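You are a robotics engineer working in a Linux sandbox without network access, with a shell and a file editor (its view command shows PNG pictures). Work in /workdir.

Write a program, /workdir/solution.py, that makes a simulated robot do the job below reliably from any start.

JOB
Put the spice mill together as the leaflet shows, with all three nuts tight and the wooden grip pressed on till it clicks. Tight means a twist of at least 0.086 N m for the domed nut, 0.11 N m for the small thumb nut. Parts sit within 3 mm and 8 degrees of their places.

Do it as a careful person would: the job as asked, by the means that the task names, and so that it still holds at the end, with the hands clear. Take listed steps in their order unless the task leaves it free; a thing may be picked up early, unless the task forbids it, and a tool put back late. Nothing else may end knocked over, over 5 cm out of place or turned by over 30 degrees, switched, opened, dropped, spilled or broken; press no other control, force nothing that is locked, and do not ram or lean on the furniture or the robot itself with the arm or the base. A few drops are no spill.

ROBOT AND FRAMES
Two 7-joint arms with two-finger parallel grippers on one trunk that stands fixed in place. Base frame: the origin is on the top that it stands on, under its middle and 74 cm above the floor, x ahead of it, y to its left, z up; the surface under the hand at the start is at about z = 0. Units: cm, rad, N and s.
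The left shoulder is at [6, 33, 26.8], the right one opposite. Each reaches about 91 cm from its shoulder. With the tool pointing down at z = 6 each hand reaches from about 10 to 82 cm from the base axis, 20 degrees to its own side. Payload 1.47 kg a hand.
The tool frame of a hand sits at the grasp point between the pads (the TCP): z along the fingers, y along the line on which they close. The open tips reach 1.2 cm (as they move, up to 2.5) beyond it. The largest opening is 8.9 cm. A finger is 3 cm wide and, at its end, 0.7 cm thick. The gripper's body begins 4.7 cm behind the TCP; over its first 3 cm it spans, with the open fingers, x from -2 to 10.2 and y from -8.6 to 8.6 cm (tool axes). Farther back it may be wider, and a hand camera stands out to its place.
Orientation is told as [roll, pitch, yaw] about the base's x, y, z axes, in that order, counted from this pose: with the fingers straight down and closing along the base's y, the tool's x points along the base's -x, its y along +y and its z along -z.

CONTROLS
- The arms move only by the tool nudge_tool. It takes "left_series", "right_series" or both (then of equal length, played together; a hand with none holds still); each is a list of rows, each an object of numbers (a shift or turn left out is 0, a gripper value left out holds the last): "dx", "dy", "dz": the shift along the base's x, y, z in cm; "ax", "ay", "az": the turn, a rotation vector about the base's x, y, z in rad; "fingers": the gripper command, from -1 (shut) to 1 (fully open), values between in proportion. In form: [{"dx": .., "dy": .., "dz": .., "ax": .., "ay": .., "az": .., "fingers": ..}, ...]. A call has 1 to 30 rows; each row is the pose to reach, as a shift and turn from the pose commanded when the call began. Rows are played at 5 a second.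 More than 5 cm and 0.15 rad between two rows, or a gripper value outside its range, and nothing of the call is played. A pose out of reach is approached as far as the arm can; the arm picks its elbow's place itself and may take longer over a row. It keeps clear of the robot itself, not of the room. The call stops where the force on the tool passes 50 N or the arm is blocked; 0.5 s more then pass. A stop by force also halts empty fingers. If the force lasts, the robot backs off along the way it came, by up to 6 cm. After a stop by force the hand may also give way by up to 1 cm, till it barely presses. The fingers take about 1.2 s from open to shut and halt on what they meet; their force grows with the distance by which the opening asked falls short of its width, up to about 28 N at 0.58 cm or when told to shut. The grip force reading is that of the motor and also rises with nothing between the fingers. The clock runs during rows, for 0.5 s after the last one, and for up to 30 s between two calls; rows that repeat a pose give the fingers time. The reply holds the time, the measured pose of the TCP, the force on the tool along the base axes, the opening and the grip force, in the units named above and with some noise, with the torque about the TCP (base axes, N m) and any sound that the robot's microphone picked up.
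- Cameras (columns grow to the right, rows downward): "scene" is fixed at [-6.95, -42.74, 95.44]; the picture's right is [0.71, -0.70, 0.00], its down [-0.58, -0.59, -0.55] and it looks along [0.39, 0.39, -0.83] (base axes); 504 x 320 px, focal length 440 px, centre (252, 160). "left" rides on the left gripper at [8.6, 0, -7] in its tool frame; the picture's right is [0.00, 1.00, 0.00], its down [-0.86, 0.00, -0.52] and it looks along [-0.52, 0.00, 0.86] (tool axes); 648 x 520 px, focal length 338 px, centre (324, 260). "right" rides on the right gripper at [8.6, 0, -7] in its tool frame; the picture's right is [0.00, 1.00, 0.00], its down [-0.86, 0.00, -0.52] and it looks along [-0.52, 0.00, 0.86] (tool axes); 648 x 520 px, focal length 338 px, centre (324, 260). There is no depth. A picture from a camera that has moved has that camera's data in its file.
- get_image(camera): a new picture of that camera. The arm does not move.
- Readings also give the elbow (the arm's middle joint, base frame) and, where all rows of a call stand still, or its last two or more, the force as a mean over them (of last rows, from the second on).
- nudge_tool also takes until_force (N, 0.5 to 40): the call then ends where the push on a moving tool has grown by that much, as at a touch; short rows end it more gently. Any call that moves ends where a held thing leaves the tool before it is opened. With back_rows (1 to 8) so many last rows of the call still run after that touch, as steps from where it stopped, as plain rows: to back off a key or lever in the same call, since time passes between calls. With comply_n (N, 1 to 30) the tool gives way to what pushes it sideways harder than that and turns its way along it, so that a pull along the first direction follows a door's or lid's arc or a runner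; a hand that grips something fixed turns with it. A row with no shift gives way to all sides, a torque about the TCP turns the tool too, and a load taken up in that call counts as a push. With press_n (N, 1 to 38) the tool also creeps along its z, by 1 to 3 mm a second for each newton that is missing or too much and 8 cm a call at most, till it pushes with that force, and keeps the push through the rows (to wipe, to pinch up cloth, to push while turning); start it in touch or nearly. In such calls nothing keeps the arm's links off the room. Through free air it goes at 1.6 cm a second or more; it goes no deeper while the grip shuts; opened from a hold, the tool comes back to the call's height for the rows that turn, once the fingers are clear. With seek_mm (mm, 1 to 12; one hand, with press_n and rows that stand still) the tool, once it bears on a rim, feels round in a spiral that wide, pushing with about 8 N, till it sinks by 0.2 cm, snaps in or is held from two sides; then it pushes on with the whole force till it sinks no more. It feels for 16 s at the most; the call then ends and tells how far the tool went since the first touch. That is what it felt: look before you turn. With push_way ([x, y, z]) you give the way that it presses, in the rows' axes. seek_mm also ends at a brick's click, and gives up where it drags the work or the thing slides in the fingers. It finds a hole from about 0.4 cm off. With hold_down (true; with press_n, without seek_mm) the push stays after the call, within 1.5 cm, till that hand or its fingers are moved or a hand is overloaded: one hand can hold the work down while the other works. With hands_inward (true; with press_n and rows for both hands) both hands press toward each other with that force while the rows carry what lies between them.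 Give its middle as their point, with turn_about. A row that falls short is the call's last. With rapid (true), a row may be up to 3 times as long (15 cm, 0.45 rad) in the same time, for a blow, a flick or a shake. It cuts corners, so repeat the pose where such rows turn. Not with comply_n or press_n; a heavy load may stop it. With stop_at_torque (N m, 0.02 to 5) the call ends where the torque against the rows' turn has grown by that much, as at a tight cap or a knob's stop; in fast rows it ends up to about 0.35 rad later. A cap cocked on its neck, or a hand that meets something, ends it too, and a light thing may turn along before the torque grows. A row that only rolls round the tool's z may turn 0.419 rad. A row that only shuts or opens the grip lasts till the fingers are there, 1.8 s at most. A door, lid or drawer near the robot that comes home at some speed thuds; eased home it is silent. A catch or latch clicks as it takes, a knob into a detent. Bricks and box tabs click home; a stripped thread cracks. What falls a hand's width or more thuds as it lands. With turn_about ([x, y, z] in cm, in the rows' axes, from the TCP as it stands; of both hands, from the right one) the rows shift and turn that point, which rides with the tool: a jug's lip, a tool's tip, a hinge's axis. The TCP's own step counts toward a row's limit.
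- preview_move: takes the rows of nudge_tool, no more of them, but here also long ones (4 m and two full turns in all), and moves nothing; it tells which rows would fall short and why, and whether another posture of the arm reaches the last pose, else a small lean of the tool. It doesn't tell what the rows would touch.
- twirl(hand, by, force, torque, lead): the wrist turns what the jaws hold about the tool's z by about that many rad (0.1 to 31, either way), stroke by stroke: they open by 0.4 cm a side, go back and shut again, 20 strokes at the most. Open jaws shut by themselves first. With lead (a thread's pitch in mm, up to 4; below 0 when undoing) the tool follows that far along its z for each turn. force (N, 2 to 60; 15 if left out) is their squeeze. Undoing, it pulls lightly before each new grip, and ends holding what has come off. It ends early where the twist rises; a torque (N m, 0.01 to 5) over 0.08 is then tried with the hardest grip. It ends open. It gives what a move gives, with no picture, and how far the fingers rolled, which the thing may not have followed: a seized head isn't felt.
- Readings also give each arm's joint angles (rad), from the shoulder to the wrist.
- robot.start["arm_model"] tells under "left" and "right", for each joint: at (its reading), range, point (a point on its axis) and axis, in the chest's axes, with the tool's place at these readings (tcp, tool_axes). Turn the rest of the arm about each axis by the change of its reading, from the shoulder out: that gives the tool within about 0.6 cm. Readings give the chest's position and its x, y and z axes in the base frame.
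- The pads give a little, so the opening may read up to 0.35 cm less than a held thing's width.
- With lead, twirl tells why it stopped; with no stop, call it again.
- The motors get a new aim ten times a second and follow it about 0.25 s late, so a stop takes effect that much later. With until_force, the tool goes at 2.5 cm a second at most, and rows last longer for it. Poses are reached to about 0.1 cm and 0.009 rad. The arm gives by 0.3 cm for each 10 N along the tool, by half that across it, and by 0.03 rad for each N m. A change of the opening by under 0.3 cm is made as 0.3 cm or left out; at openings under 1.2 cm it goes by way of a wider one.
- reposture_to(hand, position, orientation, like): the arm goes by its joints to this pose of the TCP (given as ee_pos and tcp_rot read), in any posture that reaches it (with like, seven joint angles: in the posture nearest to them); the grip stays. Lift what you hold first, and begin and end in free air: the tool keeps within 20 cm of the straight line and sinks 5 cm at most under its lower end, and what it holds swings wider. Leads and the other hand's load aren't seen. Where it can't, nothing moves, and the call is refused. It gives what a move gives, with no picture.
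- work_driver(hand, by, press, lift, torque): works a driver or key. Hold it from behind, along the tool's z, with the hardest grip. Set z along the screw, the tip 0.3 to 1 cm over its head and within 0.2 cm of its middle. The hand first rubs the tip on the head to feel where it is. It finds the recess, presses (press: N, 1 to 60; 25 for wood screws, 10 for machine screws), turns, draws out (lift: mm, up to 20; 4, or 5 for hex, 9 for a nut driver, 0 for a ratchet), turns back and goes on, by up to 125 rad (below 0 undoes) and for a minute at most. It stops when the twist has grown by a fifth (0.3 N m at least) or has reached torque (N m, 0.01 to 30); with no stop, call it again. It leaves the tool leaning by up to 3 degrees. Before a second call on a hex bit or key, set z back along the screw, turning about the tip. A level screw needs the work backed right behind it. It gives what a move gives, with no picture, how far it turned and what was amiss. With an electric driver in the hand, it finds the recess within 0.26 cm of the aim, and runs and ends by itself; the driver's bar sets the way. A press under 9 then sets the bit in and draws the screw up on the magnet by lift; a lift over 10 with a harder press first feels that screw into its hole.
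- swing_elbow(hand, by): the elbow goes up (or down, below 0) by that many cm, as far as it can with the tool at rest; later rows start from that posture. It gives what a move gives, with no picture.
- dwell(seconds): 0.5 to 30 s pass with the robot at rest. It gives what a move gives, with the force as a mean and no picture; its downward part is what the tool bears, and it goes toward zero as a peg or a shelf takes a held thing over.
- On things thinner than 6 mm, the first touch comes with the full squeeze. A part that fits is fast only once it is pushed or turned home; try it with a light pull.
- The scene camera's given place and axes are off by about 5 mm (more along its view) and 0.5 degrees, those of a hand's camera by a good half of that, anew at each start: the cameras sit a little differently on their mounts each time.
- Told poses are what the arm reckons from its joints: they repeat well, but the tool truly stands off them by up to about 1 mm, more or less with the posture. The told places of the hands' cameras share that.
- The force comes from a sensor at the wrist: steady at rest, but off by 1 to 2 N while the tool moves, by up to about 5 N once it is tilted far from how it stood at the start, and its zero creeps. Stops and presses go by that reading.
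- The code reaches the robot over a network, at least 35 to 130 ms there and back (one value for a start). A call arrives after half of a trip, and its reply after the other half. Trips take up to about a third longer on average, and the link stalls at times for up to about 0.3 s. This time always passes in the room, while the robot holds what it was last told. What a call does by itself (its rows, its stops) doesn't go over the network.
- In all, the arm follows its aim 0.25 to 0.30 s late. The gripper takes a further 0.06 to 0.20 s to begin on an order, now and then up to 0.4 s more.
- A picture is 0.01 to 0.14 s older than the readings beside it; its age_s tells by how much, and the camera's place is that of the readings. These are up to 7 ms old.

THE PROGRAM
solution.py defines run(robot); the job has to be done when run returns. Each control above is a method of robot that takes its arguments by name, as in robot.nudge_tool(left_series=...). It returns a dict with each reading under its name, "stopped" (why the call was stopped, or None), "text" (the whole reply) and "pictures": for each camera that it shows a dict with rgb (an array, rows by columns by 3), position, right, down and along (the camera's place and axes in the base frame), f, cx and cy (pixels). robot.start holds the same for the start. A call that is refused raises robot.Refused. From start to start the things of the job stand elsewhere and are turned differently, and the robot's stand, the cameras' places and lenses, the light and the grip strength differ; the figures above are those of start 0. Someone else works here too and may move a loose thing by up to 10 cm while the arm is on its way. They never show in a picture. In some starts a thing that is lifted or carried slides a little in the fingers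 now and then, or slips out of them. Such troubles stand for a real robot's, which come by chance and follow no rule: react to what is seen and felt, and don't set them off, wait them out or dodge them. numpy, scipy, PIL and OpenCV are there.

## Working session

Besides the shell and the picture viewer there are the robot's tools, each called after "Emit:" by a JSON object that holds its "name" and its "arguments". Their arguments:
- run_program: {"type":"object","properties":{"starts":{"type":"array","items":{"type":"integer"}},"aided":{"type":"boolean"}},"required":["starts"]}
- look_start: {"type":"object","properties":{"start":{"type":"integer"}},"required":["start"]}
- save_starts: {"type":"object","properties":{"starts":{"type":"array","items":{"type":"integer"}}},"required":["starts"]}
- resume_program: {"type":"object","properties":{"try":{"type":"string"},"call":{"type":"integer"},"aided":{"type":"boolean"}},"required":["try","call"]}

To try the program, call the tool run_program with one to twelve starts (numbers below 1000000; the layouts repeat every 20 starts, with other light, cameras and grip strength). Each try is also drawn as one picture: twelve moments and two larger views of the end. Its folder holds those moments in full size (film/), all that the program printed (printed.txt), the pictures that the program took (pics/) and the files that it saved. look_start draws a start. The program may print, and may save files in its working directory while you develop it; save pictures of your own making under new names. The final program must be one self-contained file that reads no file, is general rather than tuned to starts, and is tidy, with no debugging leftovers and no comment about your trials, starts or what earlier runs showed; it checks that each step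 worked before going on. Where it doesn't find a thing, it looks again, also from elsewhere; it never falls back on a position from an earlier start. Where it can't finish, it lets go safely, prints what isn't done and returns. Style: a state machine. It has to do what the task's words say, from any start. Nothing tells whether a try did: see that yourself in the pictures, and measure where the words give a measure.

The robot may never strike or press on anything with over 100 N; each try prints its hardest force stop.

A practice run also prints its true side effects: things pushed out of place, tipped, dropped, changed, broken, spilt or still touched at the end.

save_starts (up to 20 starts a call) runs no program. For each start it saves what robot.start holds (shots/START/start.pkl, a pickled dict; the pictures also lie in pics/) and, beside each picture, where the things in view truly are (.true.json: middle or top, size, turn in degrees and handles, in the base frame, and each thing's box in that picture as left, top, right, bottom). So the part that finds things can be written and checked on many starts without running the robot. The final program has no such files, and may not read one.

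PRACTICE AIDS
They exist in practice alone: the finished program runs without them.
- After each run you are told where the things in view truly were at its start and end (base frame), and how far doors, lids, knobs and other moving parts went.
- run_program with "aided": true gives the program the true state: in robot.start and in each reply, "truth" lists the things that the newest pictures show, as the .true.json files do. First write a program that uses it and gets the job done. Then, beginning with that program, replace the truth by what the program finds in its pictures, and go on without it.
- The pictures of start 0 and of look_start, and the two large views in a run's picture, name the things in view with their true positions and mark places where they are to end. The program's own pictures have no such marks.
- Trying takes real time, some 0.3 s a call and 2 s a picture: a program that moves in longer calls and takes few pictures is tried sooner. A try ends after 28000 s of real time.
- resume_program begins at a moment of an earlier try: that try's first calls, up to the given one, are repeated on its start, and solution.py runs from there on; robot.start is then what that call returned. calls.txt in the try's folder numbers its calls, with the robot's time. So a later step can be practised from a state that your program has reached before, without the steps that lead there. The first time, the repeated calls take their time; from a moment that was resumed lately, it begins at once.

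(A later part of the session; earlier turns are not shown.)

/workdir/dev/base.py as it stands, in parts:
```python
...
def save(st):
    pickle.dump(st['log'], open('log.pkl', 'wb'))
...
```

```bash
cd /workdir; cat src/80_plans.py; cat src/20_parts.py
```

```text
# ---------------------------------------------------------------- the leaflet's steps, and how to hold the parts for them

@dataclass(frozen=True)
class Step:
    name: str
    seat: tuple  # the part's place on its base
    stages: tuple  # the heights over its seat at which it is lined up
    yaws: tuple = ()  # how it may be turned on its base; for a nut, how the hand may be turned
    wiggle: float = 0.0  # how far it is turned to and fro to find its seat
    drop: float = 0.0  # how far it may slide into its seat after it is let go
    proud: float = 0.0  # how far it stands over its seat until it is screwed or pressed on
    slack: float = 0.5  # how far short it may stop and yet be in
    lean: float = 0.55  # how far the hand may lean
    sweep: float = 0.0  # the stroke with which a nut is screwed on
    torque: float = 0.0  # the least twist at which it is tight
    base: str = "box"


QUARTER = np.pi / 2
STEPS = [
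    Step("drawer", (-2, 0, 1.2), (0,), yaws=(0,), lean=0.3),
    Step("spindle", (0, 0, SPINDLE_FOOT), (3.2,), yaws=tuple(circle(4)), slack=1.1, lean=0.8),
    Step("cone", (0, 0, BOX_TOP), (11.6,), drop=1.1, slack=1, lean=0.8),
    Step("ring", (0, 0, BOX_TOP), (11.6, 2.6), yaws=tuple(circle(2)), wiggle=0.2, slack=0.3, lean=0.8),
    Step("hopper", (0, 0, 8), (7.7, 2.1), yaws=tuple(circle(2)), wiggle=0.07, lean=0),
    Step("right thumb nut", (0, -STUD_Y, 8.5), (1.6,), yaws=(QUARTER, -QUARTER), proud=0.65, slack=1.3, lean=0, sweep=2.04, torque=0.11),
    Step("left thumb nut", (0, STUD_Y, 8.5), (1.6,), yaws=(-QUARTER, QUARTER), proud=0.65, slack=1.3, lean=0, sweep=2.04, torque=0.11),
    Step("cover", (0, 0, 12.4), (6.4,), slack=1),
    Step("collar", (0, 0, 15), (3.8,), drop=0.3, lean=0.8),
    Step("crank", (0, 0, CRANK_FOOT), (2.8,), yaws=(-QUARTER,), wiggle=0.2, drop=0.2, lean=0.8),
    Step("washer", (0, 0, 17), (1.8,), drop=0.6, slack=0.3),
    Step("domed nut", (0, 0, 17.3), (1.5,), yaws=(1.3, 1.3 + QUARTER), proud=0.7, slack=1.35, lean=0, sweep=2.04, torque=0.086),
    Step("grip", (PIN_X, 0, 0.55), (2.5,), proud=0.2, slack=1, lean=1.1, base="crank"),
]
# Where the drawer is, from its seat: before the box, just inside, and when it is let go.
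DRAWER_OUT, DRAWER_ENTERED, DRAWER_LET_GO = np.array([(-10.5, 0, 0.5), (-8.3, 0, 0.05), (-3.7, 0, 0.1)])
EASY = 1.6  # a plan that costs less than this is good enough

# How a part may be tipped when it is put down.
UPRIGHT, ASLANT, LYING, UPSIDE_DOWN = (0,), both(1.1), (QUARTER, -QUARTER), (np.pi,)
ANYHOW = UPRIGHT + LYING + UPSIDE_DOWN


@dataclass(frozen=True)
class Band:
    """A strip at which a part can be pinched, from so many sides."""
    width: float
    bottom: float
    top: float
    sides: tuple = tuple(circle(24))
    x: float = 0.0
    cost: float = 0.0
    play: float = 0.45  # how much narrower the hold may turn out


ACROSS = (0, np.pi)
BANDS = {
    "drawer": [Band(5.6, 0.5, 2.3, ACROSS, -2.4), Band(5.6, 0.5, 2.3, ACROSS, 1), Band(5.6, 0.5, 2.3, ACROSS, 3.8, 0.5)],
    "spindle": [Band(1.2, 7.8, 9.8), Band(1.2, 5.5, 7.5, cost=0.5)],
    "cone": [Band(3.1, 0, 0.8)],
    "ring": [Band(4.8, 0.8, 2)],
    "hopper": [Band(7.8, 4.25, 5), Band(5.8, 0, 1.1, cost=3)],
    "thumb nut": [Band(2.16, 1.1, 2), Band(1.3, 0, 0.95, cost=0.3)],
    "cover": [Band(2.36, 1.55, 2.6), Band(7.8, 0.5, 0.8, cost=3)],
    "collar": [Band(2.6, 0, 1)],
    "crank": [Band(2.2, 0, 1, ACROSS), Band(2.2, 0.55, 1, (QUARTER, -QUARTER), cost=0.8)]
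             + [Band(1.6, 0, 0.52, ACROSS, x, 1.5) for x in (3, 4.7, 6.4)] + [Band(0.5, 1, 2.4, tuple(circle(8)), PIN_X, 3)],
    "washer": [Band(2.25, -0.2, 0.3)],
    "domed nut": [Band(2.56, 0, 1.05)],
    "grip": [Band(2.56, 1.18, 2.6)],
}


@dataclass(frozen=True)
class Pinch:
    """The band's middle lies `aside` from the pads' middle and `depth` behind the tips."""
    band: Band
    lean: float
    aside: float
    depth: float
    cost: float

    def pose(self, spin, thing):
        R = thing.R @ tool_axes(spin, self.lean)
        middle = thing.at([self.band.x, 0, (self.band.bottom + self.band.top) / 2])
        return middle - R @ [self.aside, 0, tip_reach(self.band.width) - self.depth], R


@dataclass(frozen=True)
class Snatch:
    """A hold on a part just as it lies, with the tool's pose in the part's frame."""
    band: Band
    p: np.ndarray
    R: np.ndarray
    cost: float

    def pose(self, _, thing):
        return thing.at(self.p), thing.R @ self.R


@lru_cache(None)
def pinches(band, lean):
    """The places on the pads for a band at this lean, the surest first."""
    length, found = band.top - band.bottom, []
    line = np.outer(np.linspace(-0.5, 0.5, 21) * length, tool_axes(0, lean)[2])
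    for aside, depth in product((0, *both(0.4), *both(0.7), *both(1)), (-0.25, -0.15, -0.05, 0.05, 0.15, 0.25, 0.4, 0.6, 0.9, 1.3)):
        bite = length * np.mean((np.abs(aside + line[:, 0]) < 1.4) & (depth - line[:, 2] > 0.15 * abs(np.sin(lean))))
        if bite >= min(0.27, 0.7 * length):
            cost = band.cost + 1.3 * max(1 - bite / min(length, 0.9), 0) + 0.25 * abs(aside) + 0.1 * abs(depth - 0.6)
            found.append(Pinch(band, lean, aside, depth, cost))
    return sorted(found, key=lambda pinch: pinch.cost)


@lru_cache(None)
def suits(kind, pinch, spin):
    """Whether the gripper touches the part at the band alone."""
    part, width = Thing(SHAPES[kind], np.eye(3), np.zeros(3)), pinch.band.width
    p, R = pinch.pose(spin, part)
    P = part.dots(1500)
    return (Blocks(finger_blocks(width + 0.12), R, p).distance(P).min() > 0
            and Blocks(finger_blocks(width + 1), R, p).distance(P).min() > 0.12
            and Blocks(palm_blocks(width), R, p).distance(P).min() > 0.5)


def way_out(R):
    """The most upward direction in which open fingers can leave a part."""
    return unit(UP - R[2, 1] * R[:, 1])


@dataclass
class Goal:
    cost: float
    thing: Thing  # a seat is given in its base's frame
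    q: np.ndarray
    drop: float = 0.0


@dataclass
class Plan:
    cost: float
    hand: Hand
    pinch: Pinch
    spin: float
    opening: float
    q: np.ndarray
    goal: Goal
    to_seat: bool
    origin: Goal = None  # where the part was taken
    troubles: int = 0
    misses: int = 0
    eyes: tuple = ()  # from where the other hand has watched


class Planner:
    """Chooses the hand and the grasp that take a part to its seat, or else to a place from where it can be taken there."""

    def __init__(self, rig, step, failed):
        self.rig, self.bench, self.step, self.kind, self.failed = rig, rig.bench, step, KIND[step.name], failed
        self.ground, self.shape = self.bench.ground(step.name), SHAPES[self.kind]
        self.postures, self.goals, self.prospects = {}, {}, {}
        self.spots = {hand: self.free_spots(hand) for hand in rig.hands}

    def plan(self):
        part = self.bench.things[self.step.name]
        direct, usual = self.search(part), LYING if self.kind == "grip" else UPRIGHT
        if direct:
            plans = [direct, direct.cost > 2.5 and self.search(part, usual)]
            return min(filter(None, plans), key=lambda plan: plan.cost + 0.6 * (not plan.to_seat))
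        if self.kind in TOPPLES:
            ways = (UPRIGHT, ASLANT, LYING) if tilt(part.R) > 1.2 else (UPRIGHT,)
        else:
            ways = (usual, LYING, UPSIDE_DOWN, ANYHOW) if self.kind in ROUND or tilt(part.R) > 1 else (usual,)
        return next(filter(None, (self.search(part, tips) for tips in ways)), None) or self.snatch(part)

    def snatches(self, part):
        """The ways to get the part between the fingers anyhow."""
        places = [self.shape.middle, *((band.x, 0, (band.bottom + band.top) / 2) for band in BANDS[self.kind] if self.kind == "crank")]
        for place, yaw, lean in product(part.at(places), circle(24), np.arange(-3, 4) * 0.35):
            R = tool_axes(yaw, lean)
            P = (part.skin - place) @ R
            lo, hi = np.percentile(P[np.abs(P[:, 0]) < 1.7, 1], [0, 100])
            width = round(hi - lo, 1)
            if width < 8:
                p = place + R @ [0, (lo + hi) / 2, 0.6 - tip_reach(width)]
                lift = self.lift_needed(p, R, width) + 0.1
                p, retried = p + lift * UP, sum(angle_between(R, old) < 0.35 for _, old, _ in self.failed)
                if lift < 1.2 and self.room(p, R, width) and Blocks(palm_blocks(width), R, p).distance(part.dots(300)).min() > 0.5:
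                    band = Band(width, 0, 0, play=min(0.65 * width, 1.2))
                    yield Snatch(band, part.own(p), part.R.T @ R, lift + width + 0.3 * abs(lean) + retried)

    def snatch(self, part):
        """A plan that moves a part which offers no proper hold to a free place; one that stands on its edge is put down aslant."""
        axis, best = unit(np.cross(part.R[:, 2], UP)), None
        rolls = (0.75, 0.55, 0) if self.kind in TOPPLES and abs(part.R[2, 2]) < 0.4 else (0,)
        for hold, hand in product(sorted(self.snatches(part), key=lambda hold: hold.cost), self.rig.hands):
            if best and hold.cost > best.cost:
                break
            p, R = hold.pose(0, part)
            q, width = self.posture(hand, p, R), hold.band.width
            for roll, (rank, spot) in product(rolls, enumerate(self.spots[hand] * (q is not None))):
                thing = resting(self.shape, turn(roll * axis) @ part.R, 0).moved(spot)
                end = hold.pose(0, thing)
                drop, cost = self.lift_needed(*end, width), hold.cost + hand.strain(p, q) + 0.2 * rank + 3 * (rolls[0] - roll)
                if (not best or cost < best.cost) and drop < 0.1 + roll and end[1][2, 2] < -0.45 and self.posture(hand, *end) is not None:
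                    best = Plan(cost, hand, hold, 0, width + 0.7, q, Goal(0, thing, self.posture(hand, *end), drop), False)
        return best

    def prospect(self, thing):
        """What it would cost to take the part on from this place on the table."""
        key = *np.round(thing.middle), *np.round(thing.R[:, 2] if self.kind in ROUND else thing.R.ravel(), 1)
        if key not in self.prospects:
            if tilt(thing.R) > 2:
                plan = self.search(thing, LYING, np.inf)
            else:
                plan = self.search(thing, (), EASY) or tilt(thing.R) > 1 and self.search(thing, UPRIGHT, 2 * EASY)
            self.prospects[key] = plan.cost / (2 - plan.to_seat) if plan else np.inf
        return self.prospects[key]

    def posture(self, hand, p, R, sweep=0.0):
        key = hand.side, sweep, *np.round(p / 4), *np.round(R, 2).ravel()
        if key not in self.postures:
            q = hand.reach(p, R, self.ground, hand.other.blocks(hand.other.home_q), sweep)
            can_lift = q is not None and hand.chain.inverse(np.array([*p[:2], max(p[2], 35)]), R, q) is not None
            self.postures[key] = q if can_lift else None
        return self.postures[key]

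    def room(self, p, R, width):
        """How much room the fingers have to their sides at a grasp, or 0."""
        fingers = np.r_[finger_dots(width), finger_dots(min(width + 0.7, WIDEST))] @ R.T + p
        if fingers[:, 2].min() < 0.05 or self.ground.gap(fingers, 0.2) < 0.05 or self.ground.gap(palm_dots(width + 1) @ R.T + p, 0.9) < 0.6:
            return 0
        fingers = np.vstack([fingers + way_out(R) * rise for rise in (0, 1.5, 3.5)])
        return max((room for room in (0.2, 0.5, 0.9) if self.ground.gap(fingers, room) >= 0.05), default=0)

    def search(self, part, tips=(), enough=0.0):
        """The best plan that takes the part to its seat, or with tips to the table, where it is put down in one of these ways."""
        if self.step.sweep and not tips and tilt(part.R) > 0.01:
            return None
        turns, best = [], None
        for band in (band for band in BANDS[self.kind] if band.width > 1 or tilt(part.R) < 1):  # a level pin would roll in the fingers
            for spin, lean in product(band.sides, np.arange(-16, 17) * np.pi / 16):
                R = part.R @ tool_axes(spin, lean)
                wanted = any(np.cos(tip + lean) > 0.45 for tip in tips) if tips else abs(lean) <= self.step.lean
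                if wanted and R[2, 2] < -0.45 and abs(R[2, 1]) < 0.7:
                    retried = sum(distance(p, part.middle) < 3 and angle_between(R, old) < 0.35 for p, old, _ in self.failed)
                    turns.append((1.5 * (1 + R[2, 2]) + 0.8 * abs(R[2, 1]) + 0.15 * abs(lean) + retried, band, spin, lean))
        for turn_cost, band, spin, lean in sorted(turns, key=lambda entry: entry[0]):
            hands = list(self.rig.hands)
            for pinch in pinches(band, lean):
                cost, bound = turn_cost + pinch.cost, best.cost - 0.4 * best.goal.cost if best else np.inf
                if not hands or cost > bound - 0.1 or best and best.cost < enough:
                    break
                if not suits(self.kind, pinch, 0 if self.kind in ROUND else spin):
                    continue
                p, R = pinch.pose(spin, part)
                room = self.room(p, R, band.width)
                for hand in list(hands) if room else ():
                    q = self.posture(hand, p, R)
                    if q is None:
                        hands.remove(hand)
                        continue
                    total = cost + {0.2: 1.0, 0.5: 0.3, 0.9: 0}[room] + hand.strain(p, q) + 0.3 * sum(old is hand for *_, old in self.failed)
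                    goal = total < bound and (self.table_goal(hand, pinch, spin, tips) if tips else self.seat_goal(hand, pinch, spin))
                    if goal and (not best or total + goal.cost < best.cost):
                        opening = min(band.width + 0.7 + 1.5 * (room - 0.2), WIDEST)
                        best = Plan(total + goal.cost, hand, pinch, spin, opening, q, goal, not tips)
                    if goal and room == 0.9 and goal.drop < 0.1:
                        hands.remove(hand)
        return best

    def lift_needed(self, p, R, width):
        """By how much the gripper, holding or opened, would cut into what stands there."""
        opened = min(width + 0.6, WIDEST)
        fingers = np.r_[finger_dots(width), finger_dots(opened)] @ R.T + p
        return max(0.04 - self.ground.gap(fingers, 0.2), 0.2 - self.ground.gap(palm_dots(opened) @ R.T + p, 0.5), 0)

    def seat_goal(self, hand, pinch, spin):
        step, base = self.step, self.bench.things[self.step.base]
        if pinch.band.width < 1 or step.sweep and (pinch.aside or pinch.band.cost) or step.name == "domed nut" and hand.side != "left":
            return None
        seat = step.seat + DRAWER_LET_GO * (step.name == "drawer")
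        to_stage = UP * step.stages[0] / 2 + base.R @ (DRAWER_OUT - DRAWER_LET_GO) * (step.name == "drawer")
        ways, options = step.yaws or circle(12), []
        for rank, way in enumerate(ways):
            thing = Thing(self.shape, about_z(way + step.sweep / 2 - spin * (self.kind in ROUND)), seat)
            key = hand.side, pinch, way, spin * (self.kind not in ROUND)
            if key not in self.goals:
                p, R = pinch.pose(spin, thing.placed(base.R, base.t))
                drop = 0 if step.sweep else self.lift_needed(p, R, pinch.band.width)
                q = self.posture(hand, p + to_stage, R, step.sweep) if drop <= step.drop else None
                self.goals[key] = drop, q
            drop, q = self.goals[key]
            if q is not None:
                options.append(Goal(0.5 * drop + hand.chain.strain(q) + 1.5 * rank * bool(step.sweep), thing, q, drop))
        return min(options, key=lambda goal: goal.cost, default=None)

    def free_spots(self, hand):
        """Free places on the table or on a board, the most roomy and handy first."""
        P = np.stack(np.meshgrid(np.arange(17, 48), np.arange(-38, 39) + round(self.bench.middle[1]), [0.0]), -1).reshape(-1, 3)
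        P = P[np.linalg.norm(P[:, :2] - hand.other.chain.points[0][:2], axis=1) > 29]
        least, most = round(min(self.shape.hi[:2]) + 1), round(self.shape.radius + 1)
        for board in self.bench.boards:
            P[(np.abs(board.own(P)[:, :2]) < board.shape.hi[:2] - least).all(1), 2] = BOARD_TOP
        cost = 0.05 * np.linalg.norm(P - [26, 4 * hand.sign, 0], axis=1) + 99 * (self.ground.height(P, least) > P[:, 2] + 0.1)
        for room, height in ((0, 0.1), (2, 0.1), (4, 1), (8, 5)):
            cost += self.ground.height(P, most + room) > P[:, 2] + height
        for place, *_ in self.failed:
            cost += 2 * (np.linalg.norm(P - place, axis=1) < 6)
        spots = []
        for _ in range(10):
            spots += [P[cost.argmin()]] * bool(cost.min() < 99)
            cost[np.linalg.norm(P - P[cost.argmin()], axis=1) < 8] = 99
        return spots

    def rests_freely(self, thing, level):
        P = thing.dots(150)
        return self.ground.height(P, 0.9).max() < level + 0.1 and self.ground.height(P, 0.2).min() > level - 0.1

    def table_goal(self, hand, pinch, spin, tips):
        tried = []
        for (rank, spot), tip in product(enumerate(self.spots[hand]), tips):
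            if np.cos(tip + pinch.lean) < 0.45:
                continue
            options, most = [], 0.05 if self.kind == "thumb nut" and tip == 0 else 0.7
            for way in circle(8):
                key = hand.side, pinch, rank, tip, way, spin * (self.kind not in ROUND)
                if key not in self.goals:
                    thing = resting(self.shape, about_z(way) @ about_y(tip) @ about_z(-spin), 0).moved(spot)
                    p, R = pinch.pose(spin, thing)
                    drop = self.lift_needed(p, R, pinch.band.width)
                    q = self.posture(hand, p, R) if drop <= most and self.rests_freely(thing, spot[2]) else None
                    self.goals[key] = None if q is None else (hand.strain(p, q) + 1.2 * drop, thing.t, q, drop)
                if self.goals[key]:
                    cost, t, q, drop = self.goals[key]
                    thing = Thing(self.shape, about_z(way) @ about_y(tip) @ about_z(-spin), t)
                    options.append(Goal(cost + 0.2 * rank + 0.3 * abs(tip + pinch.lean), thing, q, drop))
            for goal in sorted(options, key=lambda goal: goal.cost):
                prospect = 0 if tips in (ASLANT, ANYHOW) else self.prospect(goal.thing)
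                goal.cost += 0.6 * prospect
                if prospect < EASY:
                    return goal
                tried += [goal] * bool(prospect < np.inf)
        return min(tried, key=lambda goal: goal.cost, default=None)


# ---------------------------------------------------------------- the things of the job
# Each has its origin under its middle; the box's x points to its back.

BOARD_TOP, BOX_TOP, STUD_Y, PIN_X = 0.8, 7.2, 6.8, 8.55
SPINDLE_FOOT, CRANK_FOOT, SPINDLE_TOP = 4.9, 16, 18.2

SHAPES = {
    "box": Shape(
        [Block(both(6), both(8.2), (1.2, BOX_TOP)), Block((-6.4, 6.6), both(8.8), (0, 1.2)), tube(2.55, 3.2, BOX_TOP, 7.9)]
        + [Turned([(0, BOX_TOP), (0.9, BOX_TOP), (0.9, 8), (0.3, 8), (0.3, 9.5), (0, 9.5)], at=(0, y, 0)) for y in both(STUD_Y)],
        [Block(both(3.3), both(0.45), (BOX_TOP, 7.9)), Block((-6, 4), both(3), (1.2, 4.6)), tube(0, 0.65, 4.9, BOX_TOP)], gap=0.4),
    "drawer": Shape(
        [Block((-3.7, 5.5), both(2.8), (0, 3.2)),
         Turned([(0, 3.7), (0.35, 3.7), (0.35, 4.4), (0.8, 4.8), (0.8, 5.5), (0, 5.5)], at=(0, 0, 1.6), R=about_y(-np.pi / 2))],
        [Block((-3.25, 5.05), both(2.35), (0.53, 3.2))], gap=0.35, rounding=0.2),
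    "spindle": Shape([tube(0, 0.6, 0, 11.25), Block(both(0.4), both(0.4), (11.25, 12.15)), tube(0, 0.3, 12.15, 13.3)]),
    "cone": Shape([Turned([(0.62, 0), (1.55, 0), (1.55, 0.8), (1.1, 2), (0.62, 2)])]),
    "ring": Shape([tube(1.8, 2.4, 0, 2)] + [Block((s * 2.3, s * 3.1), both(0.28), (0, 0.65)) for s in both(1)], rounding=0.08),
    "hopper": Shape(
        [Turned([(2.52, 0), (2.9, 0), (2.9, 1.1), (3.9, 5), (3.55, 5), (2.52, 1.1)]), tube(0.69, 1.08, 3.2, 4)]
        + [Block(both(1.11), (s * 2.7, s * 7.9), (0, 0.4)) for s in both(1)]
        + [Block(both(0.25), (s * 0.9, s * 3.3), (3.5, 4)) for s in both(1)],
        [tube(0, 0.38, 0, 0.4, at=(0, y, 0)) for y in both(STUD_Y)], gap=0.35, rounding=0.12),
    "thumb nut": Shape([Turned([(0.3, 0), (0.65, 0), (0.65, 1.04), (1.08, 1.04), (1.08, 2), (0.3, 2)])], rounding=0.04),
    "cover": Shape([Turned([(0.69, 0), (3.45, 0), (3.45, 0.5), (3.9, 0.5), (3.9, 0.8), (1.18, 1.4), (1.18, 2.6), (0.69, 2.6)])], gap=0.35),
    "collar": Shape([tube(0.7, 1.3, 0, 1)], rounding=0.1),
    "crank": Shape(
        [Block(both(1.1), both(1.1), (0, 1)), Block((1.1, 9.5), both(0.8), (0, 0.52)), tube(0, 0.25, 0.52, 2.4, at=(PIN_X, 0, 0))],
        [Block(both(0.45), both(0.45), (0, 1))], rounding=0.1),
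    "washer": Shape([tube(0.39, 1.12, 0, 0.3)], rounding=0.06),
    "domed nut": Shape([Turned([(0.3, 0), (1.28, 0), (1.28, 1.05), (1.15, 1.05), (1.05, 1.5), (0.75, 1.95), (0.3, 2.2),
                                (0, 2.2), (0, 1.2), (0.3, 1.2)])], rounding=0.08),
    "grip": Shape([Turned([(0.27, 0), (0.8, 0), (1.28, 1.18), (1.28, 2.6), (0.98, 3.2), (0.39, 3.5), (0, 3.5), (0, 2), (0.27, 2)])]),
    "board": Shape([Block(both(14), both(11), (0, BOARD_TOP))], gap=0.6, rounding=0.05),
    "holder": Shape([tube(0.7, 1.54, 0, 3)]),
    "rails": Shape([Block(both(1.9), (s * 3.17, s * 3.83), (0, 0.85)) for s in both(1)]),
    "peg": Shape([tube(0, 0.8, -1, 0), tube(0, 0.28, 0, 0.7)]),
    "leaflet": Shape([Block((0, 0.3), both(21), (0, 32), R=about_y(0.6))], gap=1.0),
}

# What stands on each of the two boards, and the parts that are kept on it.
FITTINGS = [{"holder": (9, -7.2, BOARD_TOP)}, {"rails": (10, 2.5, BOARD_TOP), "peg": (-10, 7.5, 1.8)}]
KEPT_ON = {"spindle": "holder", "washer": "peg"}

# The small features that show how a nearly round part is turned, with the angle after which they repeat.
KEYS = {
    "spindle": (Shape([Block(both(0.4), both(0.4), (11.25, 12.15))], gap=0.12), np.pi / 2),
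    "ring": (Shape([Block((s * 2.4, s * 3.1), both(0.28), (0, 0.65)) for s in both(1)], gap=0.12), np.pi),
}
KNOB = Shape(SHAPES["drawer"].solids[1:], gap=0.15)
ROUND = ("cone", "thumb nut", "cover", "collar", "washer", "domed nut", "grip")
SMALL = ("cone", "thumb nut", "collar", "washer", "domed nut", "grip")
TOPPLES = ("drawer", "ring", "hopper", "cover", "crank")  # these fall on their feet when they are put down aslant
SAME_WAY_UP = ("collar", "washer")
STEEL = ("spindle", "cone", "ring", "cover", "washer")

# From the largest part to the least: the length of edge that it shows, then its lightness, redness and yellowness.
LOOKS = {
    "hopper": (38, (-1.7, -0.7), (0.35, 1.05), (-0.3, -0.1)),
    "drawer": (21, (-0.95, 0.1), (-0.15, 0.2), (-0.05, 0.35)),
    "cover": (13, (-0.5, 0.4), (-0.3, -0.1), (-0.38, -0.17)),
    "crank": (15, (-1.9, -0.3), (-0.4, 0.1), (-0.36, -0.12)),
    "spindle": (4.5, (-0.8, 0.4), (-0.4, -0.15), (-0.35, -0.1)),
    "washer": (3.5, (-0.5, 0.8), (-0.4, -0.1), (-0.4, -0.1)),
    "ring": (9, (-0.85, 0), (-0.4, -0.12), (-0.33, -0.1)),
    "cone": (5, (-0.95, 0.2), (-0.4, -0.12), (-0.36, -0.15)),
    "collar": (6, (-1.85, -0.5), (-0.3, 0.05), (-0.33, 0.03)),
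    "domed nut": (5.5, (-1.1, -0.1), (-0.15, 0.2), (0.1, 0.8)),
    "thumb nut": (3.5, (-1.3, 0.5), (-0.25, 0.3), (-0.25, 0.8)),
    "grip": (2.5, (-0.45, 0.3), (-0.15, 0.1), (-0.05, 0.2)),
}
NAMES = {kind: ["left thumb nut", "right thumb nut"] if kind == "thumb nut" else [kind] for kind in LOOKS}
KIND = {name: kind for kind, names in NAMES.items() for name in names}
```

```bash
cd /workdir; cat src/70_hands.py; ls runs/041_start167; wc -l runs/041_start167/calls.txt
```

```text
# ---------------------------------------------------------------- moving the arms

SHUT = 0.0
PITCH = 0.1
MOST_CALLS = 2500


class Trouble(Exception):
    """A step did not go as meant."""


class Shortfall(Trouble):
    """The robot would not make a move, or not all of it."""


@dataclass
class Load:
    name: str
    width: float
    thing: Thing  # in the tool's frame
    anchor: Thing  # the same, as it was grasped or has clearly slid since


class Rig:
    def __init__(self, robot, bench):
        self.robot, self.bench, self.reply, self.calls, self.heard = robot, bench, robot.start, 0, ""
        self.hands = [Hand(self, side) for side in ("left", "right")]
        self.hands[0].other, self.hands[1].other = self.hands[::-1]

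    def call(self, control, **arguments):
        self.calls += 1
        try:
            self.reply = getattr(self.robot, control)(**arguments)
        except self.robot.Refused as refusal:
            raise Shortfall(f"refused: {refusal}") from None
        self.heard += str(self.reply.get("heard") or "")
        for hand in self.hands:
            hand.read()
        return self.reply["stopped"]

    def handiest(self, p, yaws, sweep=0.0):
        """The hand, the tool's axes and the posture that best reach a point from above at one of these yaws."""
        options = [(hand, R, hand.reach(p, R, self.bench.ground(), hand.other.blocks(hand.other.home_q), sweep))
                   for hand in self.hands for R in map(tool_axes, yaws)]
        options = [option for option in options if option[2] is not None]
        if not options:
            raise Trouble("no hand reaches there")
        return min(options, key=lambda option: option[0].strain(p, option[2]))


class Hand:
    def __init__(self, rig, side):
        self.rig, self.bench, self.side, self.chain = rig, rig.bench, side, Chain(rig.robot.start, side)
        self.sign = 1 if side == "left" else -1
        self.mount, self.load, self.other, self.barred, self.zero = np.zeros(6), None, None, [], np.zeros((2, 3))
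        self.shoulder = Block(both(9.5), both(9.5), (17, 36), at=self.chain.points[0] * [1, 1, 0])
        self.home = np.array([20, 55 * self.sign, 32]), tool_axes(-2.15 * self.sign)
        self.home_q, self.offsets = next(self.chain.postures(*self.home)), []
        self.read()
        self.camera_place(rig.robot.start["pictures"][side])

    def read(self):
        def reading(key):
            return np.array(self.rig.reply[f"{self.side}_{key}"], float)

        self.p, self.R, self.q = reading("ee_pos"), from_angles(reading("tcp_rot")), reading("joint angles")
        self.width, (self.force, self.torque) = float(reading("grip_width")), [reading("ft_force"), reading("ft_torque")] - self.zero
        if self.load:
            self.bench.things[self.load.name] = self.load.thing.placed(self.R, self.p)

    def tare(self):
        self.zero = self.zero + [self.force, self.torque]
        self.read()

    def pose_for(self, thing):
        """The tool's pose that brings the held part to this pose."""
        R = thing.R @ self.load.thing.R.T
        return thing.t - R @ self.load.thing.t, R

    def blocks(self, q=None):
        p, R = (self.p, self.R) if q is None else self.chain.forward(q)[:2]
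        return [Blocks(finger_blocks(self.width) + palm_blocks(self.width), R, p),
                Blocks(self.chain.link_blocks(self.q if q is None else q) + [self.shoulder])]

    def camera_place(self, picture):
        """The camera's told place, less its steady offset from the place that the hand's readings give."""
        self.offsets.append(picture["position"] - (self.p + self.R @ CAMERA_AT))
        return picture["position"] - np.median(self.offsets, 0)

    def picture(self):
        picture = self.rig.robot.get_image(camera=self.side)["pictures"][self.side]
        own = [Blocks(finger_blocks(self.width) + palm_blocks(self.width)[-4:], self.R, self.p, 0.06),
               Blocks(self.chain.link_blocks(self.q)[:2])]
        return View({**picture, "position": self.camera_place(picture)}, self.side, self.mount, own + self.other.blocks(), self.bench.things)

    def sight_in(self, views):
        """Corrects the camera's mount by where its pictures, the last from this pose, show the fingertips."""
        told = views[-1].project(self.p + self.R @ [1.29, 0, tip_reach(self.width)])
        miss = (told - fingertips(views, told)) * 12 / views[-1].f
        if np.linalg.norm(miss) < 1:
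            self.mount = self.mount + np.linalg.solve(UNKNOWN_MOUNT, 300 ** 2 * miss @ AT_TIPS)
        for view in views:
            view.set_mount(self.mount)

    def fits(self, q, ground, obstacles, margin=1.5):
        """Whether the arm keeps clear of the things, of itself and of the obstacles in this posture."""
        p, R, joints, _ = self.chain.forward(q)
        palm = np.r_[palm_dots(4.0)[::3], finger_dots(2.0)[::15]] @ R.T + p
        limb = np.r_[np.linspace(joints[3], joints[4], 7), np.linspace(joints[4], p - 19 * R[:, 2], 4)]
        return (distance(p[:2], self.other.chain.points[0][:2]) > 27 and ground.gap(limb, 6) > 5.5
                and Blocks(self.chain.link_blocks(q)[:2] + [TRUNK]).distance(palm).min() > min(1.5 * margin, 2)
                and Blocks([TRUNK]).distance(limb).min() > min(5 + 2.4 * margin, 8.5)
                and all(blocks.distance(palm).min() > margin and blocks.distance(limb).min() > margin + 4.5 for blocks in obstacles))

    def strain(self, p, q):
        """How awkward a posture is, with the hand at p."""
        return self.chain.strain(q) + 0.05 * max(-self.sign * p[1] - 5, 0)

    def reach(self, p, R, ground, obstacles, sweep=0.0, margin=1.5):
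        """A posture for the pose from which the wrist can still turn clockwise by `sweep`, or None."""
        for q in self.chain.postures(p, R):
            wrist = q[6] - sweep * self.chain.forward(q)[3][6, 2]
            if abs(wrist) < 2.98 and all(distance(q, bad) > 0.4 for bad in self.barred) and self.fits(q, ground, obstacles, margin):
                return q
        return None

    def route(self, p, R, q, least=0, obstacles=()):
        """How high to rise before and after the swing to a pose so that it is free, with the posture after it."""
        ground, obstacles = self.bench.ground(self.load and self.load.name), [*self.other.blocks(), *obstacles]
        width, berth = round(self.width, 1), 2.5 if distance(p, self.p) < 25 else 5
        dots = np.vstack([finger_dots(width)[::5], palm_dots(width)[::2], *([self.load.thing.dots(100)] if self.load else [])])

        def free(q):
            tcp, tool, _, _ = self.chain.forward(q)
            radius = berth if min(distance(tcp[:2], p[:2]), distance(tcp[:2], self.p[:2])) > 8 else 2.5
            return ground.gap(dots @ tool.T + tcp, radius) > 2.5 and self.fits(q, ground, obstacles, 0.5)

        heights = 0, *(range(10, 41, 3) if self.load else range(16, 47, 6))  # a part is carried as low as it can be
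        for height in (height for height in heights if height >= least):
            start, end = (np.array([*point[:2], max(point[2], height)]) for point in (self.p, p))
            first, last = self.chain.inverse(start, self.R, self.q, 0), self.chain.inverse(end, R, q)
            if first is not None and last is not None:
                level = np.linspace(first, last, 8 + int(distance(start, end) / 4 + 4 * np.abs(last - first).max()))
                upright = np.r_[np.linspace(self.q, first, 5)[1:-1], np.linspace(last, q, 5)[1:-1]]
                if all(map(free, level)) and all(self.fits(posture, ground, obstacles, 0.5) for posture in upright):
                    return start, end, last
        return None

    def travel(self, p, R, q):
        """Goes to a pose; where the robot refuses, on a higher way with shorter legs. A posture that fails is barred."""
        for least, bow in ((0, 12), (28, 4)):
            try:
                return self.swing(p, R, q, least, bow)
            except Shortfall as shortfall:
                reason = shortfall
                self.make_room()
        self.barred.append(q)
        raise reason

    def make_room(self):
        """Steps away from the part of the robot that has held the arm up."""
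        if "robot's body" in self.rig.reply["text"]:
            self.feel(self.p + 3 * unit((self.p - self.chain.points[0]) * [1, 1, 0]), 5, 0.4)
        elif "other arm" in self.rig.reply["text"] and not self.load:
            self.feel(self.p + 5 * unit([0, self.sign, 0] - self.R[:, 2] * [1, 1, 0]), 5, 0.4)

    def swing(self, p, R, q, least, most_bow):
        """Swings to a pose by the joints, in legs that are short enough for the arm to take them as planned."""
        start, end, q = self.route(p, R, q, least) or (*(np.array([*point[:2], max(point[2], 34)]) for point in (self.p, p)), q)
        if start[2] > self.p[2] + 0.1:
            self.move(start)
        bow = distance(self.chain.forward((self.q + q) / 2)[0], (self.p + end) / 2)
        for posture in np.linspace(self.q, q, 2 + int(np.sqrt(bow / most_bow)))[1:-1]:
            self.repose(*self.chain.forward(posture)[:2], posture)
        self.repose(end, R, q)
        if end[2] > p[2] + 0.1:
            self.move(p, R)

    def repose(self, p, R, q):
        stopped = self.rig.call("reposture_to", hand=self.side, position=[float(x) for x in p],
                                orientation=[float(x) for x in to_angles(R)], like=[float(x) for x in q])
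        self.mind_load()
        if stopped or distance(self.p, p) > 1:
            raise Trouble(f"the {self.side} arm did not get there: {stopped}")

    @property
    def parked(self):
        return distance(self.p, self.home[0]) < 1 and angle_between(self.R, self.home[1]) < 0.1

    def park(self):
        if not self.parked:
            self.travel(*self.home, self.home_q)

    def mind_load(self):
        if self.load and self.width < self.load.width * 0.6 - 0.2:
            name, self.load = self.load.name, None
            raise Trouble(f"the {name} slipped out")

    def play(self, poses, **options):
        """Plays poses, each with an opening or without, and tells whether the call was stopped."""
        rows = []
        for p, R, *opening in poses:
            row = dict(zip(("dx", "dy", "dz", "ax", "ay", "az"), [*(p - self.p), *turn_vector(R @ self.R.T)]))
            row.update({"fingers": np.clip(2 * width / WIDEST - 1, -1, 1) for width in opening})
            rows.append({key: float(value) for key, value in row.items()})
        stopped = self.rig.call("nudge_tool", **{f"{self.side}_series": rows}, **options)
        self.mind_load()
        if "out of reach" in self.rig.reply["text"]:
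            raise Shortfall(f"the {self.side} arm fell short")
        return bool(stopped)

    def press(self, poses, force, way=-UP):
        self.play(poses, press_n=float(np.clip(force - self.zero[0] @ way, 1.5, 8)), push_way=[float(x) for x in way])

    def give(self, way=UP, most=4):
        """The shift that eases a push from the side of a way."""
        return 0.03 * np.clip(self.force - way * (self.force @ way), -most, most)

    def stroke(self, first, sweep, opening, pitch):
        """Opens the fingers, turns them back to the first yaw, shuts them and turns on; tells whether the twist has risen."""
        yaw, p = first - sweep / 2 + wrap(heading(self.R @ DOWN) - first + sweep / 2), self.p + self.give()
        back = np.linspace(yaw, first, int(abs(first - yaw) / 0.38) + 2)
        self.play([(p, tool_axes(a), opening) for a in (yaw, *back)] + [(p, tool_axes(first), SHUT)])
        if self.width < opening - 1.3:
            raise Trouble("the fingers closed on nothing")
        on = [(self.p - pitch * a / (2 * np.pi) * UP, about_z(-a) @ self.R) for a in np.linspace(0, sweep, 7)[1:]]
        return self.play(on, stop_at_torque=0.1) or self.torque[2] > 0.1

    def grip(self, width):
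        self.play([(self.p, self.R, width)] * 2)

    def let_go(self, width):
        self.load = None
        self.grip(width)

    def line(self, p, R, step):
        swivel = turn_vector(R @ self.R.T)
        count = int(max(distance(p, self.p) / step, np.linalg.norm(swivel) / 0.12)) + 1
        return [(self.p + (p - self.p) * s, turn(swivel * s) @ self.R) for s in np.arange(1, count + 1) / count]

    def move(self, p, R=None, step=2.5):
        """A straight move through free air; slow and short ones, made close to things, end at a firm touch."""
        R = self.R if R is None else R
        guard = {"until_force": 20} if step <= 1 or distance(p, self.p) < 1.5 else {}
        for _ in range(2):
            poses = self.line(p, R, step) + [(p, R)] * 2
            for k in range(0, len(poses), 30):
                if self.play(poses[k:k + 30], **guard):
                    raise Trouble(f"the {self.side} hand was stopped: {self.rig.reply['stopped']}")
            if distance(self.p, p) < 0.3:
                return
        if distance(self.p, p) > 0.6:
            raise Shortfall(f"the {self.side} arm fell short")

    def feel(self, p, force=3.0, step=0.15):
        """A straight move that ends at a touch; tells how much of the way is left."""
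        way = unit(p - self.p)
        for _ in range(int(distance(p, self.p) / step / 28) + 1):
            if self.play(self.line(p, self.R, step)[:30], until_force=force):
                break
        return (p - self.p) @ way

    def vantage(self, marks, shape, eyes, spans, slants, postures=()):
        """The pose and posture for the best look at some points, from another side than the other eyes, or None.

        The other arm may come to stand in the given postures; the look is meant for the first of them."""
        target, ground, body = marks.mean(0), self.bench.ground(), self.other.blocks(*postures[:1])
        obstacles = [blocks for q in (None, *postures) for blocks in self.other.blocks(q)]
        options = []
        for span, slant, bearing, upright in product(spans, slants, circle(18), (False, True)):
            p, R = camera_pose(target, span, bearing, slant, upright)
            sides = [(unit(eye - target), unit(p + R @ CAMERA_AT - target)) for eye in eyes]
            alike = [2 - abs(np.sin(bearing - np.arctan2(a[1], a[0]))) - np.linalg.norm(np.cross(a, b)) for a, b in sides]
            cost = 1.2 * max(alike, default=0) + 0.04 * span + 0.4 * abs(slant - slants[0]) + 0.5 * (1 + R[2, 2])
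            options.append((cost + 0.04 * angle_between(R, self.R), p, R))
        good = []
        for cost, p, R in sorted(options, key=lambda option: option[0]):
            bound = min((option[0] for option in good), default=np.inf)
            if cost > bound:
                break
            if ground.gap(np.r_[finger_dots(0.5)[::5], palm_dots(0.5)[::2]] @ R.T + p, 2.5) < 2.5:
                continue
            eye = p + R @ CAMERA_AT
            cost += 4 * np.mean(~in_sight(marks + 0.7 * unit(eye - marks), eye, body, self.bench.things, shape))
            q = self.reach(p, R, ground, obstacles, margin=3.5) if cost < bound else None
            if q is not None and cost + self.chain.strain(q) < bound and self.route(p, R, q, 0, obstacles[2:]):
                good.append((cost + self.chain.strain(q), p, R, q))
        return good[-1][1:] if good else None

    def picture_from(self, p, R, q):
        self.travel(p, R, q)
        if abs(self.width - 0.5) > 0.3:
            self.grip(0.5)
        return self.picture()


calls.txt
film
film.png
pics
printed.txt
solution.py
1055 runs/041_start167/calls.txt
```

```bash
cd /workdir; sed -n 655,800p runs/041_start167/calls.txt | cut -c1-220; ls runs/041_start167/pics | awk -F_ '$1>=650 && $1<=800' | grep png
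```

```text
655 1327.9 s nudge_tool
656 1331.3 s nudge_tool
657 1332.6 s nudge_tool
658 1336.0 s nudge_tool
659 1337.2 s nudge_tool
660 1340.7 s nudge_tool
661 1341.9 s nudge_tool
662 1345.3 s nudge_tool
663 1346.5 s nudge_tool
664 1347.7 s nudge_tool
665 1350.9 s reposture_to
666 1352.4 s nudge_tool
667 1353.8 s reposture_to
668 1355.3 s nudge_tool
669 1356.3 s nudge_tool
670 1360.7 s reposture_to
671 1360.8 s get_image
672 1360.9 s get_image
673 1364.6 s nudge_tool
674 1366.9 s nudge_tool
675 1366.9 s get_image
676 1367.0 s get_image
677 1370.8 s nudge_tool
678 1372.2 s nudge_tool
679 1375.6 s nudge_tool
680 1377.0 s nudge_tool
681 1380.4 s nudge_tool
682 1381.8 s nudge_tool
683 1385.2 s nudge_tool
684 1386.5 s nudge_tool
685 1389.9 s nudge_tool
686 1391.2 s nudge_tool
687 1392.4 s nudge_tool
688 1393.6 s nudge_tool
689 1394.4 s nudge_tool
690 1394.5 s get_image
691 1394.6 s get_image
692 1398.8 s nudge_tool
693 1400.5 s nudge_tool
694 1404.0 s nudge_tool
695 1405.2 s nudge_tool
696 1408.6 s nudge_tool
697 1410.0 s nudge_tool
698 1413.4 s nudge_tool
699 1414.7 s nudge_tool
700 1418.1 s nudge_tool
701 1419.2 s nudge_tool
702 1420.4 s nudge_tool
703 1426.6 s reposture_to
704 1428.0 s nudge_tool
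705 1430.5 s reposture_to
706 1433.1 s nudge_tool
707 1438.4 s nudge_tool
708 1439.8 s nudge_tool
709 1441.5 s nudge_tool
710 1443.3 s nudge_tool
711 1444.3 s reposture_to
712 1445.8 s nudge_tool
713 1447.3 s nudge_tool
714 1447.4 s get_image
715 1449.6 s nudge_tool
716 1451.4 s reposture_to
717 1453.4 s nudge_tool
718 1453.5 s get_image
719 1457.3 s nudge_tool
720 1460.0 s reposture_to
721 1461.7 s reposture_to
722 1463.5 s reposture_to
723 1465.0 s reposture_to
724 1467.4 s nudge_tool
725 1469.0 s nudge_tool
726 1469.1 s get_image
727 1470.4 s nudge_tool
728 1474.0 s nudge_tool
729 1475.8 s nudge_tool
730 1477.3 s nudge_tool
731 1480.2 s nudge_tool
732 1482.1 s reposture_to
733 1483.6 s nudge_tool
734 1483.7 s get_image
735 1486.5 s reposture_to
736 1486.6 s get_image
737 1490.8 s reposture_to
738 1492.4 s nudge_tool
739 1492.4 s get_image
740 1493.7 s nudge_tool
741 1497.3 s nudge_tool
742 1499.1 s nudge_tool
743 1500.1 s nudge_tool
744 1502.9 s nudge_tool
745 1504.9 s reposture_to
746 1506.4 s nudge_tool
747 1506.5 s get_image
748 1509.3 s reposture_to
749 1509.4 s get_image
750 1514.8 s reposture_to
751 1516.2 s nudge_tool
752 1516.3 s get_image
753 1517.5 s nudge_tool
754 1521.1 s nudge_tool
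755 1522.7 s nudge_tool
756 1524.3 s nudge_tool
757 1527.1 s nudge_tool
758 1528.7 s reposture_to
759 1530.3 s nudge_tool
760 1530.4 s get_image
761 1533.2 s reposture_to
762 1533.3 s get_image
763 1541.3 s reposture_to
764 1542.9 s nudge_tool
765 1543.0 s get_image
766 1544.2 s nudge_tool
767 1547.8 s nudge_tool
768 1549.7 s nudge_tool
769 1550.7 s nudge_tool
770 1553.5 s nudge_tool
771 1557.3 s reposture_to
772 1558.8 s nudge_tool
773 1558.9 s get_image
774 1561.7 s reposture_to
775 1561.8 s get_image
776 1566.2 s reposture_to
777 1567.8 s nudge_tool
778 1567.9 s get_image
779 1569.2 s nudge_tool
780 1572.8 s nudge_tool
781 1574.6 s nudge_tool
782 1577.4 s nudge_tool
783 1578.8 s nudge_tool
784 1580.5 s reposture_to
785 1581.7 s nudge_tool
786 1587.7 s nudge_tool
787 1588.9 s nudge_tool
788 1590.5 s nudge_tool
789 1593.0 s reposture_to
790 1594.5 s nudge_tool
791 1594.6 s get_image
792 1596.2 s nudge_tool
793 1598.6 s reposture_to
794 1600.0 s nudge_tool
795 1600.1 s get_image
796 1604.2 s nudge_tool
797 1606.1 s reposture_to
798 1608.0 s reposture_to
799 1609.4 s nudge_tool
800 1612.4 s reposture_to
657_left.png
658_right.png
662_left.png
664_left.png
670_right.png
674_right.png
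679_right.png
688_left.png
689_right.png
692_left.png
693_right.png
708_left.png
709_right.png
727_left.png
728_right.png
731_left.png
732_right.png
747_left.png
748_right.png
771_right.png
775_right.png
784_left.png
792_left.png
794_left.png
797_left.png
```

```bash
cd /workdir; export OMP_NUM_THREADS=1 OPENBLAS_NUM_THREADS=1; python - <<'E'
from PIL import Image, ImageDraw
import glob
names=['679_right','688_left','689_right','692_left','693_right','708_left','709_right','727_left','728_right','731_left','732_right','747_left','748_right','771_right','775_right','784_left']
W,H=432,346
sheet=Image.new('RGB',(4*W,4*H))
for i,n in enumerate(names):
    im=Image.open(f'runs/041_start167/pics/{n}.png').convert('RGB').resize((W,H))
    ImageDraw.Draw(im).text((5,5),n,fill=(255,255,0))
    sheet.paste(im,((i%4)*W,(i//4)*H))
sheet.save('/tmp/sheet167.png')
E
```

```text
(no output)
```

View /tmp/sheet167.png

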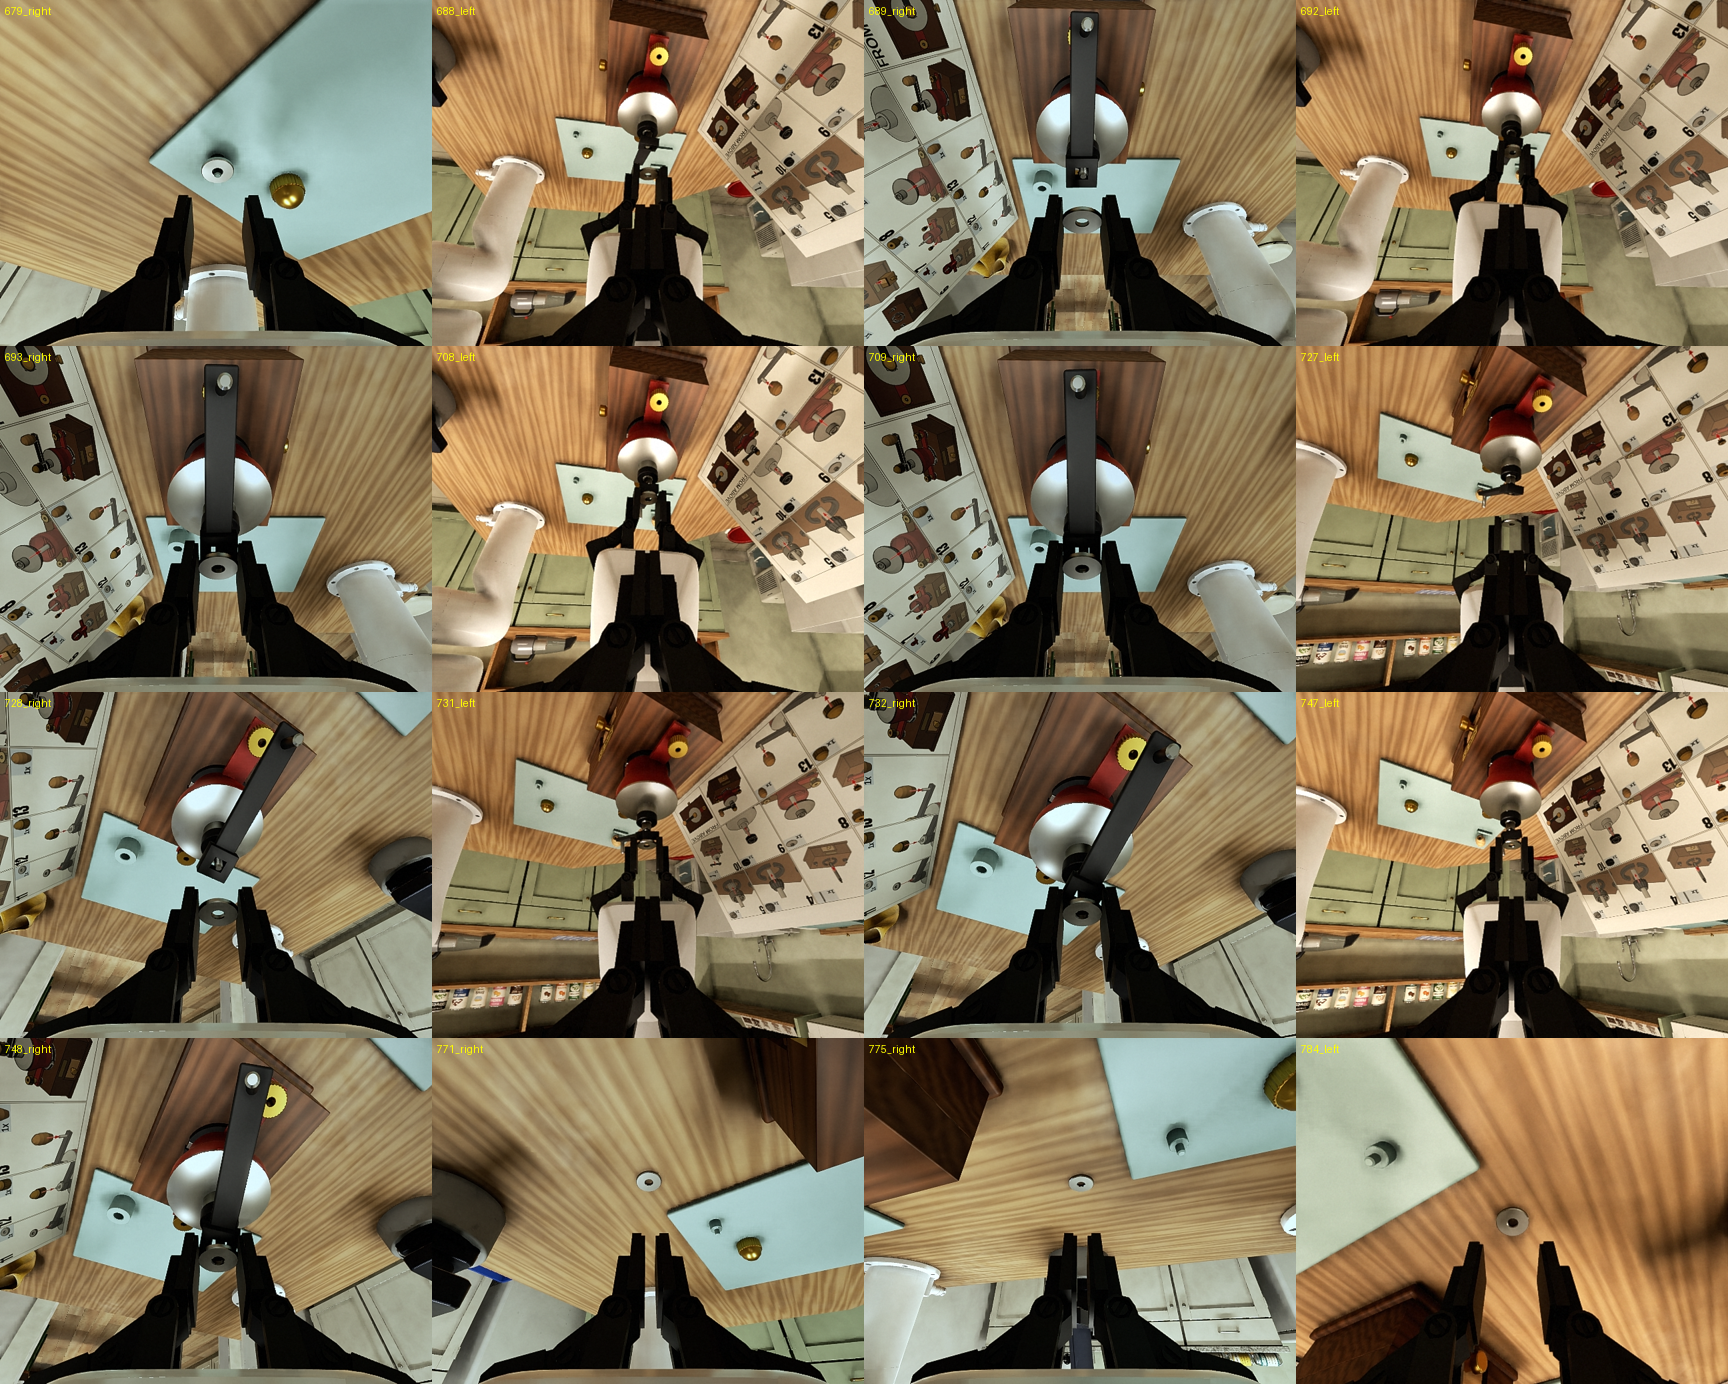

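```bash
cd /workdir; python - <<'E'
from PIL import Image, ImageDraw
names=[('657_left',None),('658_right',None),('662_left',None),('664_left',None),('688_left',(322,215)),('689_right',(326,260)),('727_left',(322,215)),('728_right',(322,250)),('731_left',(322,215))]
W,H=540,460
sheet=Image.new('RGB',(3*W,3*H))
for i,(n,c) in enumerate(names):
    im=Image.open(f'runs/041_start167/pics/{n}.png').convert('RGB')
    if c is None: im=im.crop((324-135,240-115,324+135,240+115))
    else: im=im.crop((c[0]-68,c[1]-58,c[0]+67,c[1]+57))
    im=im.resize((W,H),Image.LANCZOS).point(lambda v:int(255*(v/255)**0.6))
    ImageDraw.Draw(im).text((5,5),n,fill=(255,255,0))
    sheet.paste(im,((i%3)*W,(i//3)*H))
sheet.save('/tmp/sheet167b.png')
E
ls runs/041_start167/pics | awk -F_ '$1>=590 && $1<=670' | grep png
```

```text
590_right.png
596_left.png
613_left.png
615_left.png
617_left.png
620_left.png
632_left.png
633_right.png
636_left.png
637_right.png
639_left.png
640_right.png
642_left.png
643_right.png
657_left.png
658_right.png
662_left.png
664_left.png
670_right.png
```

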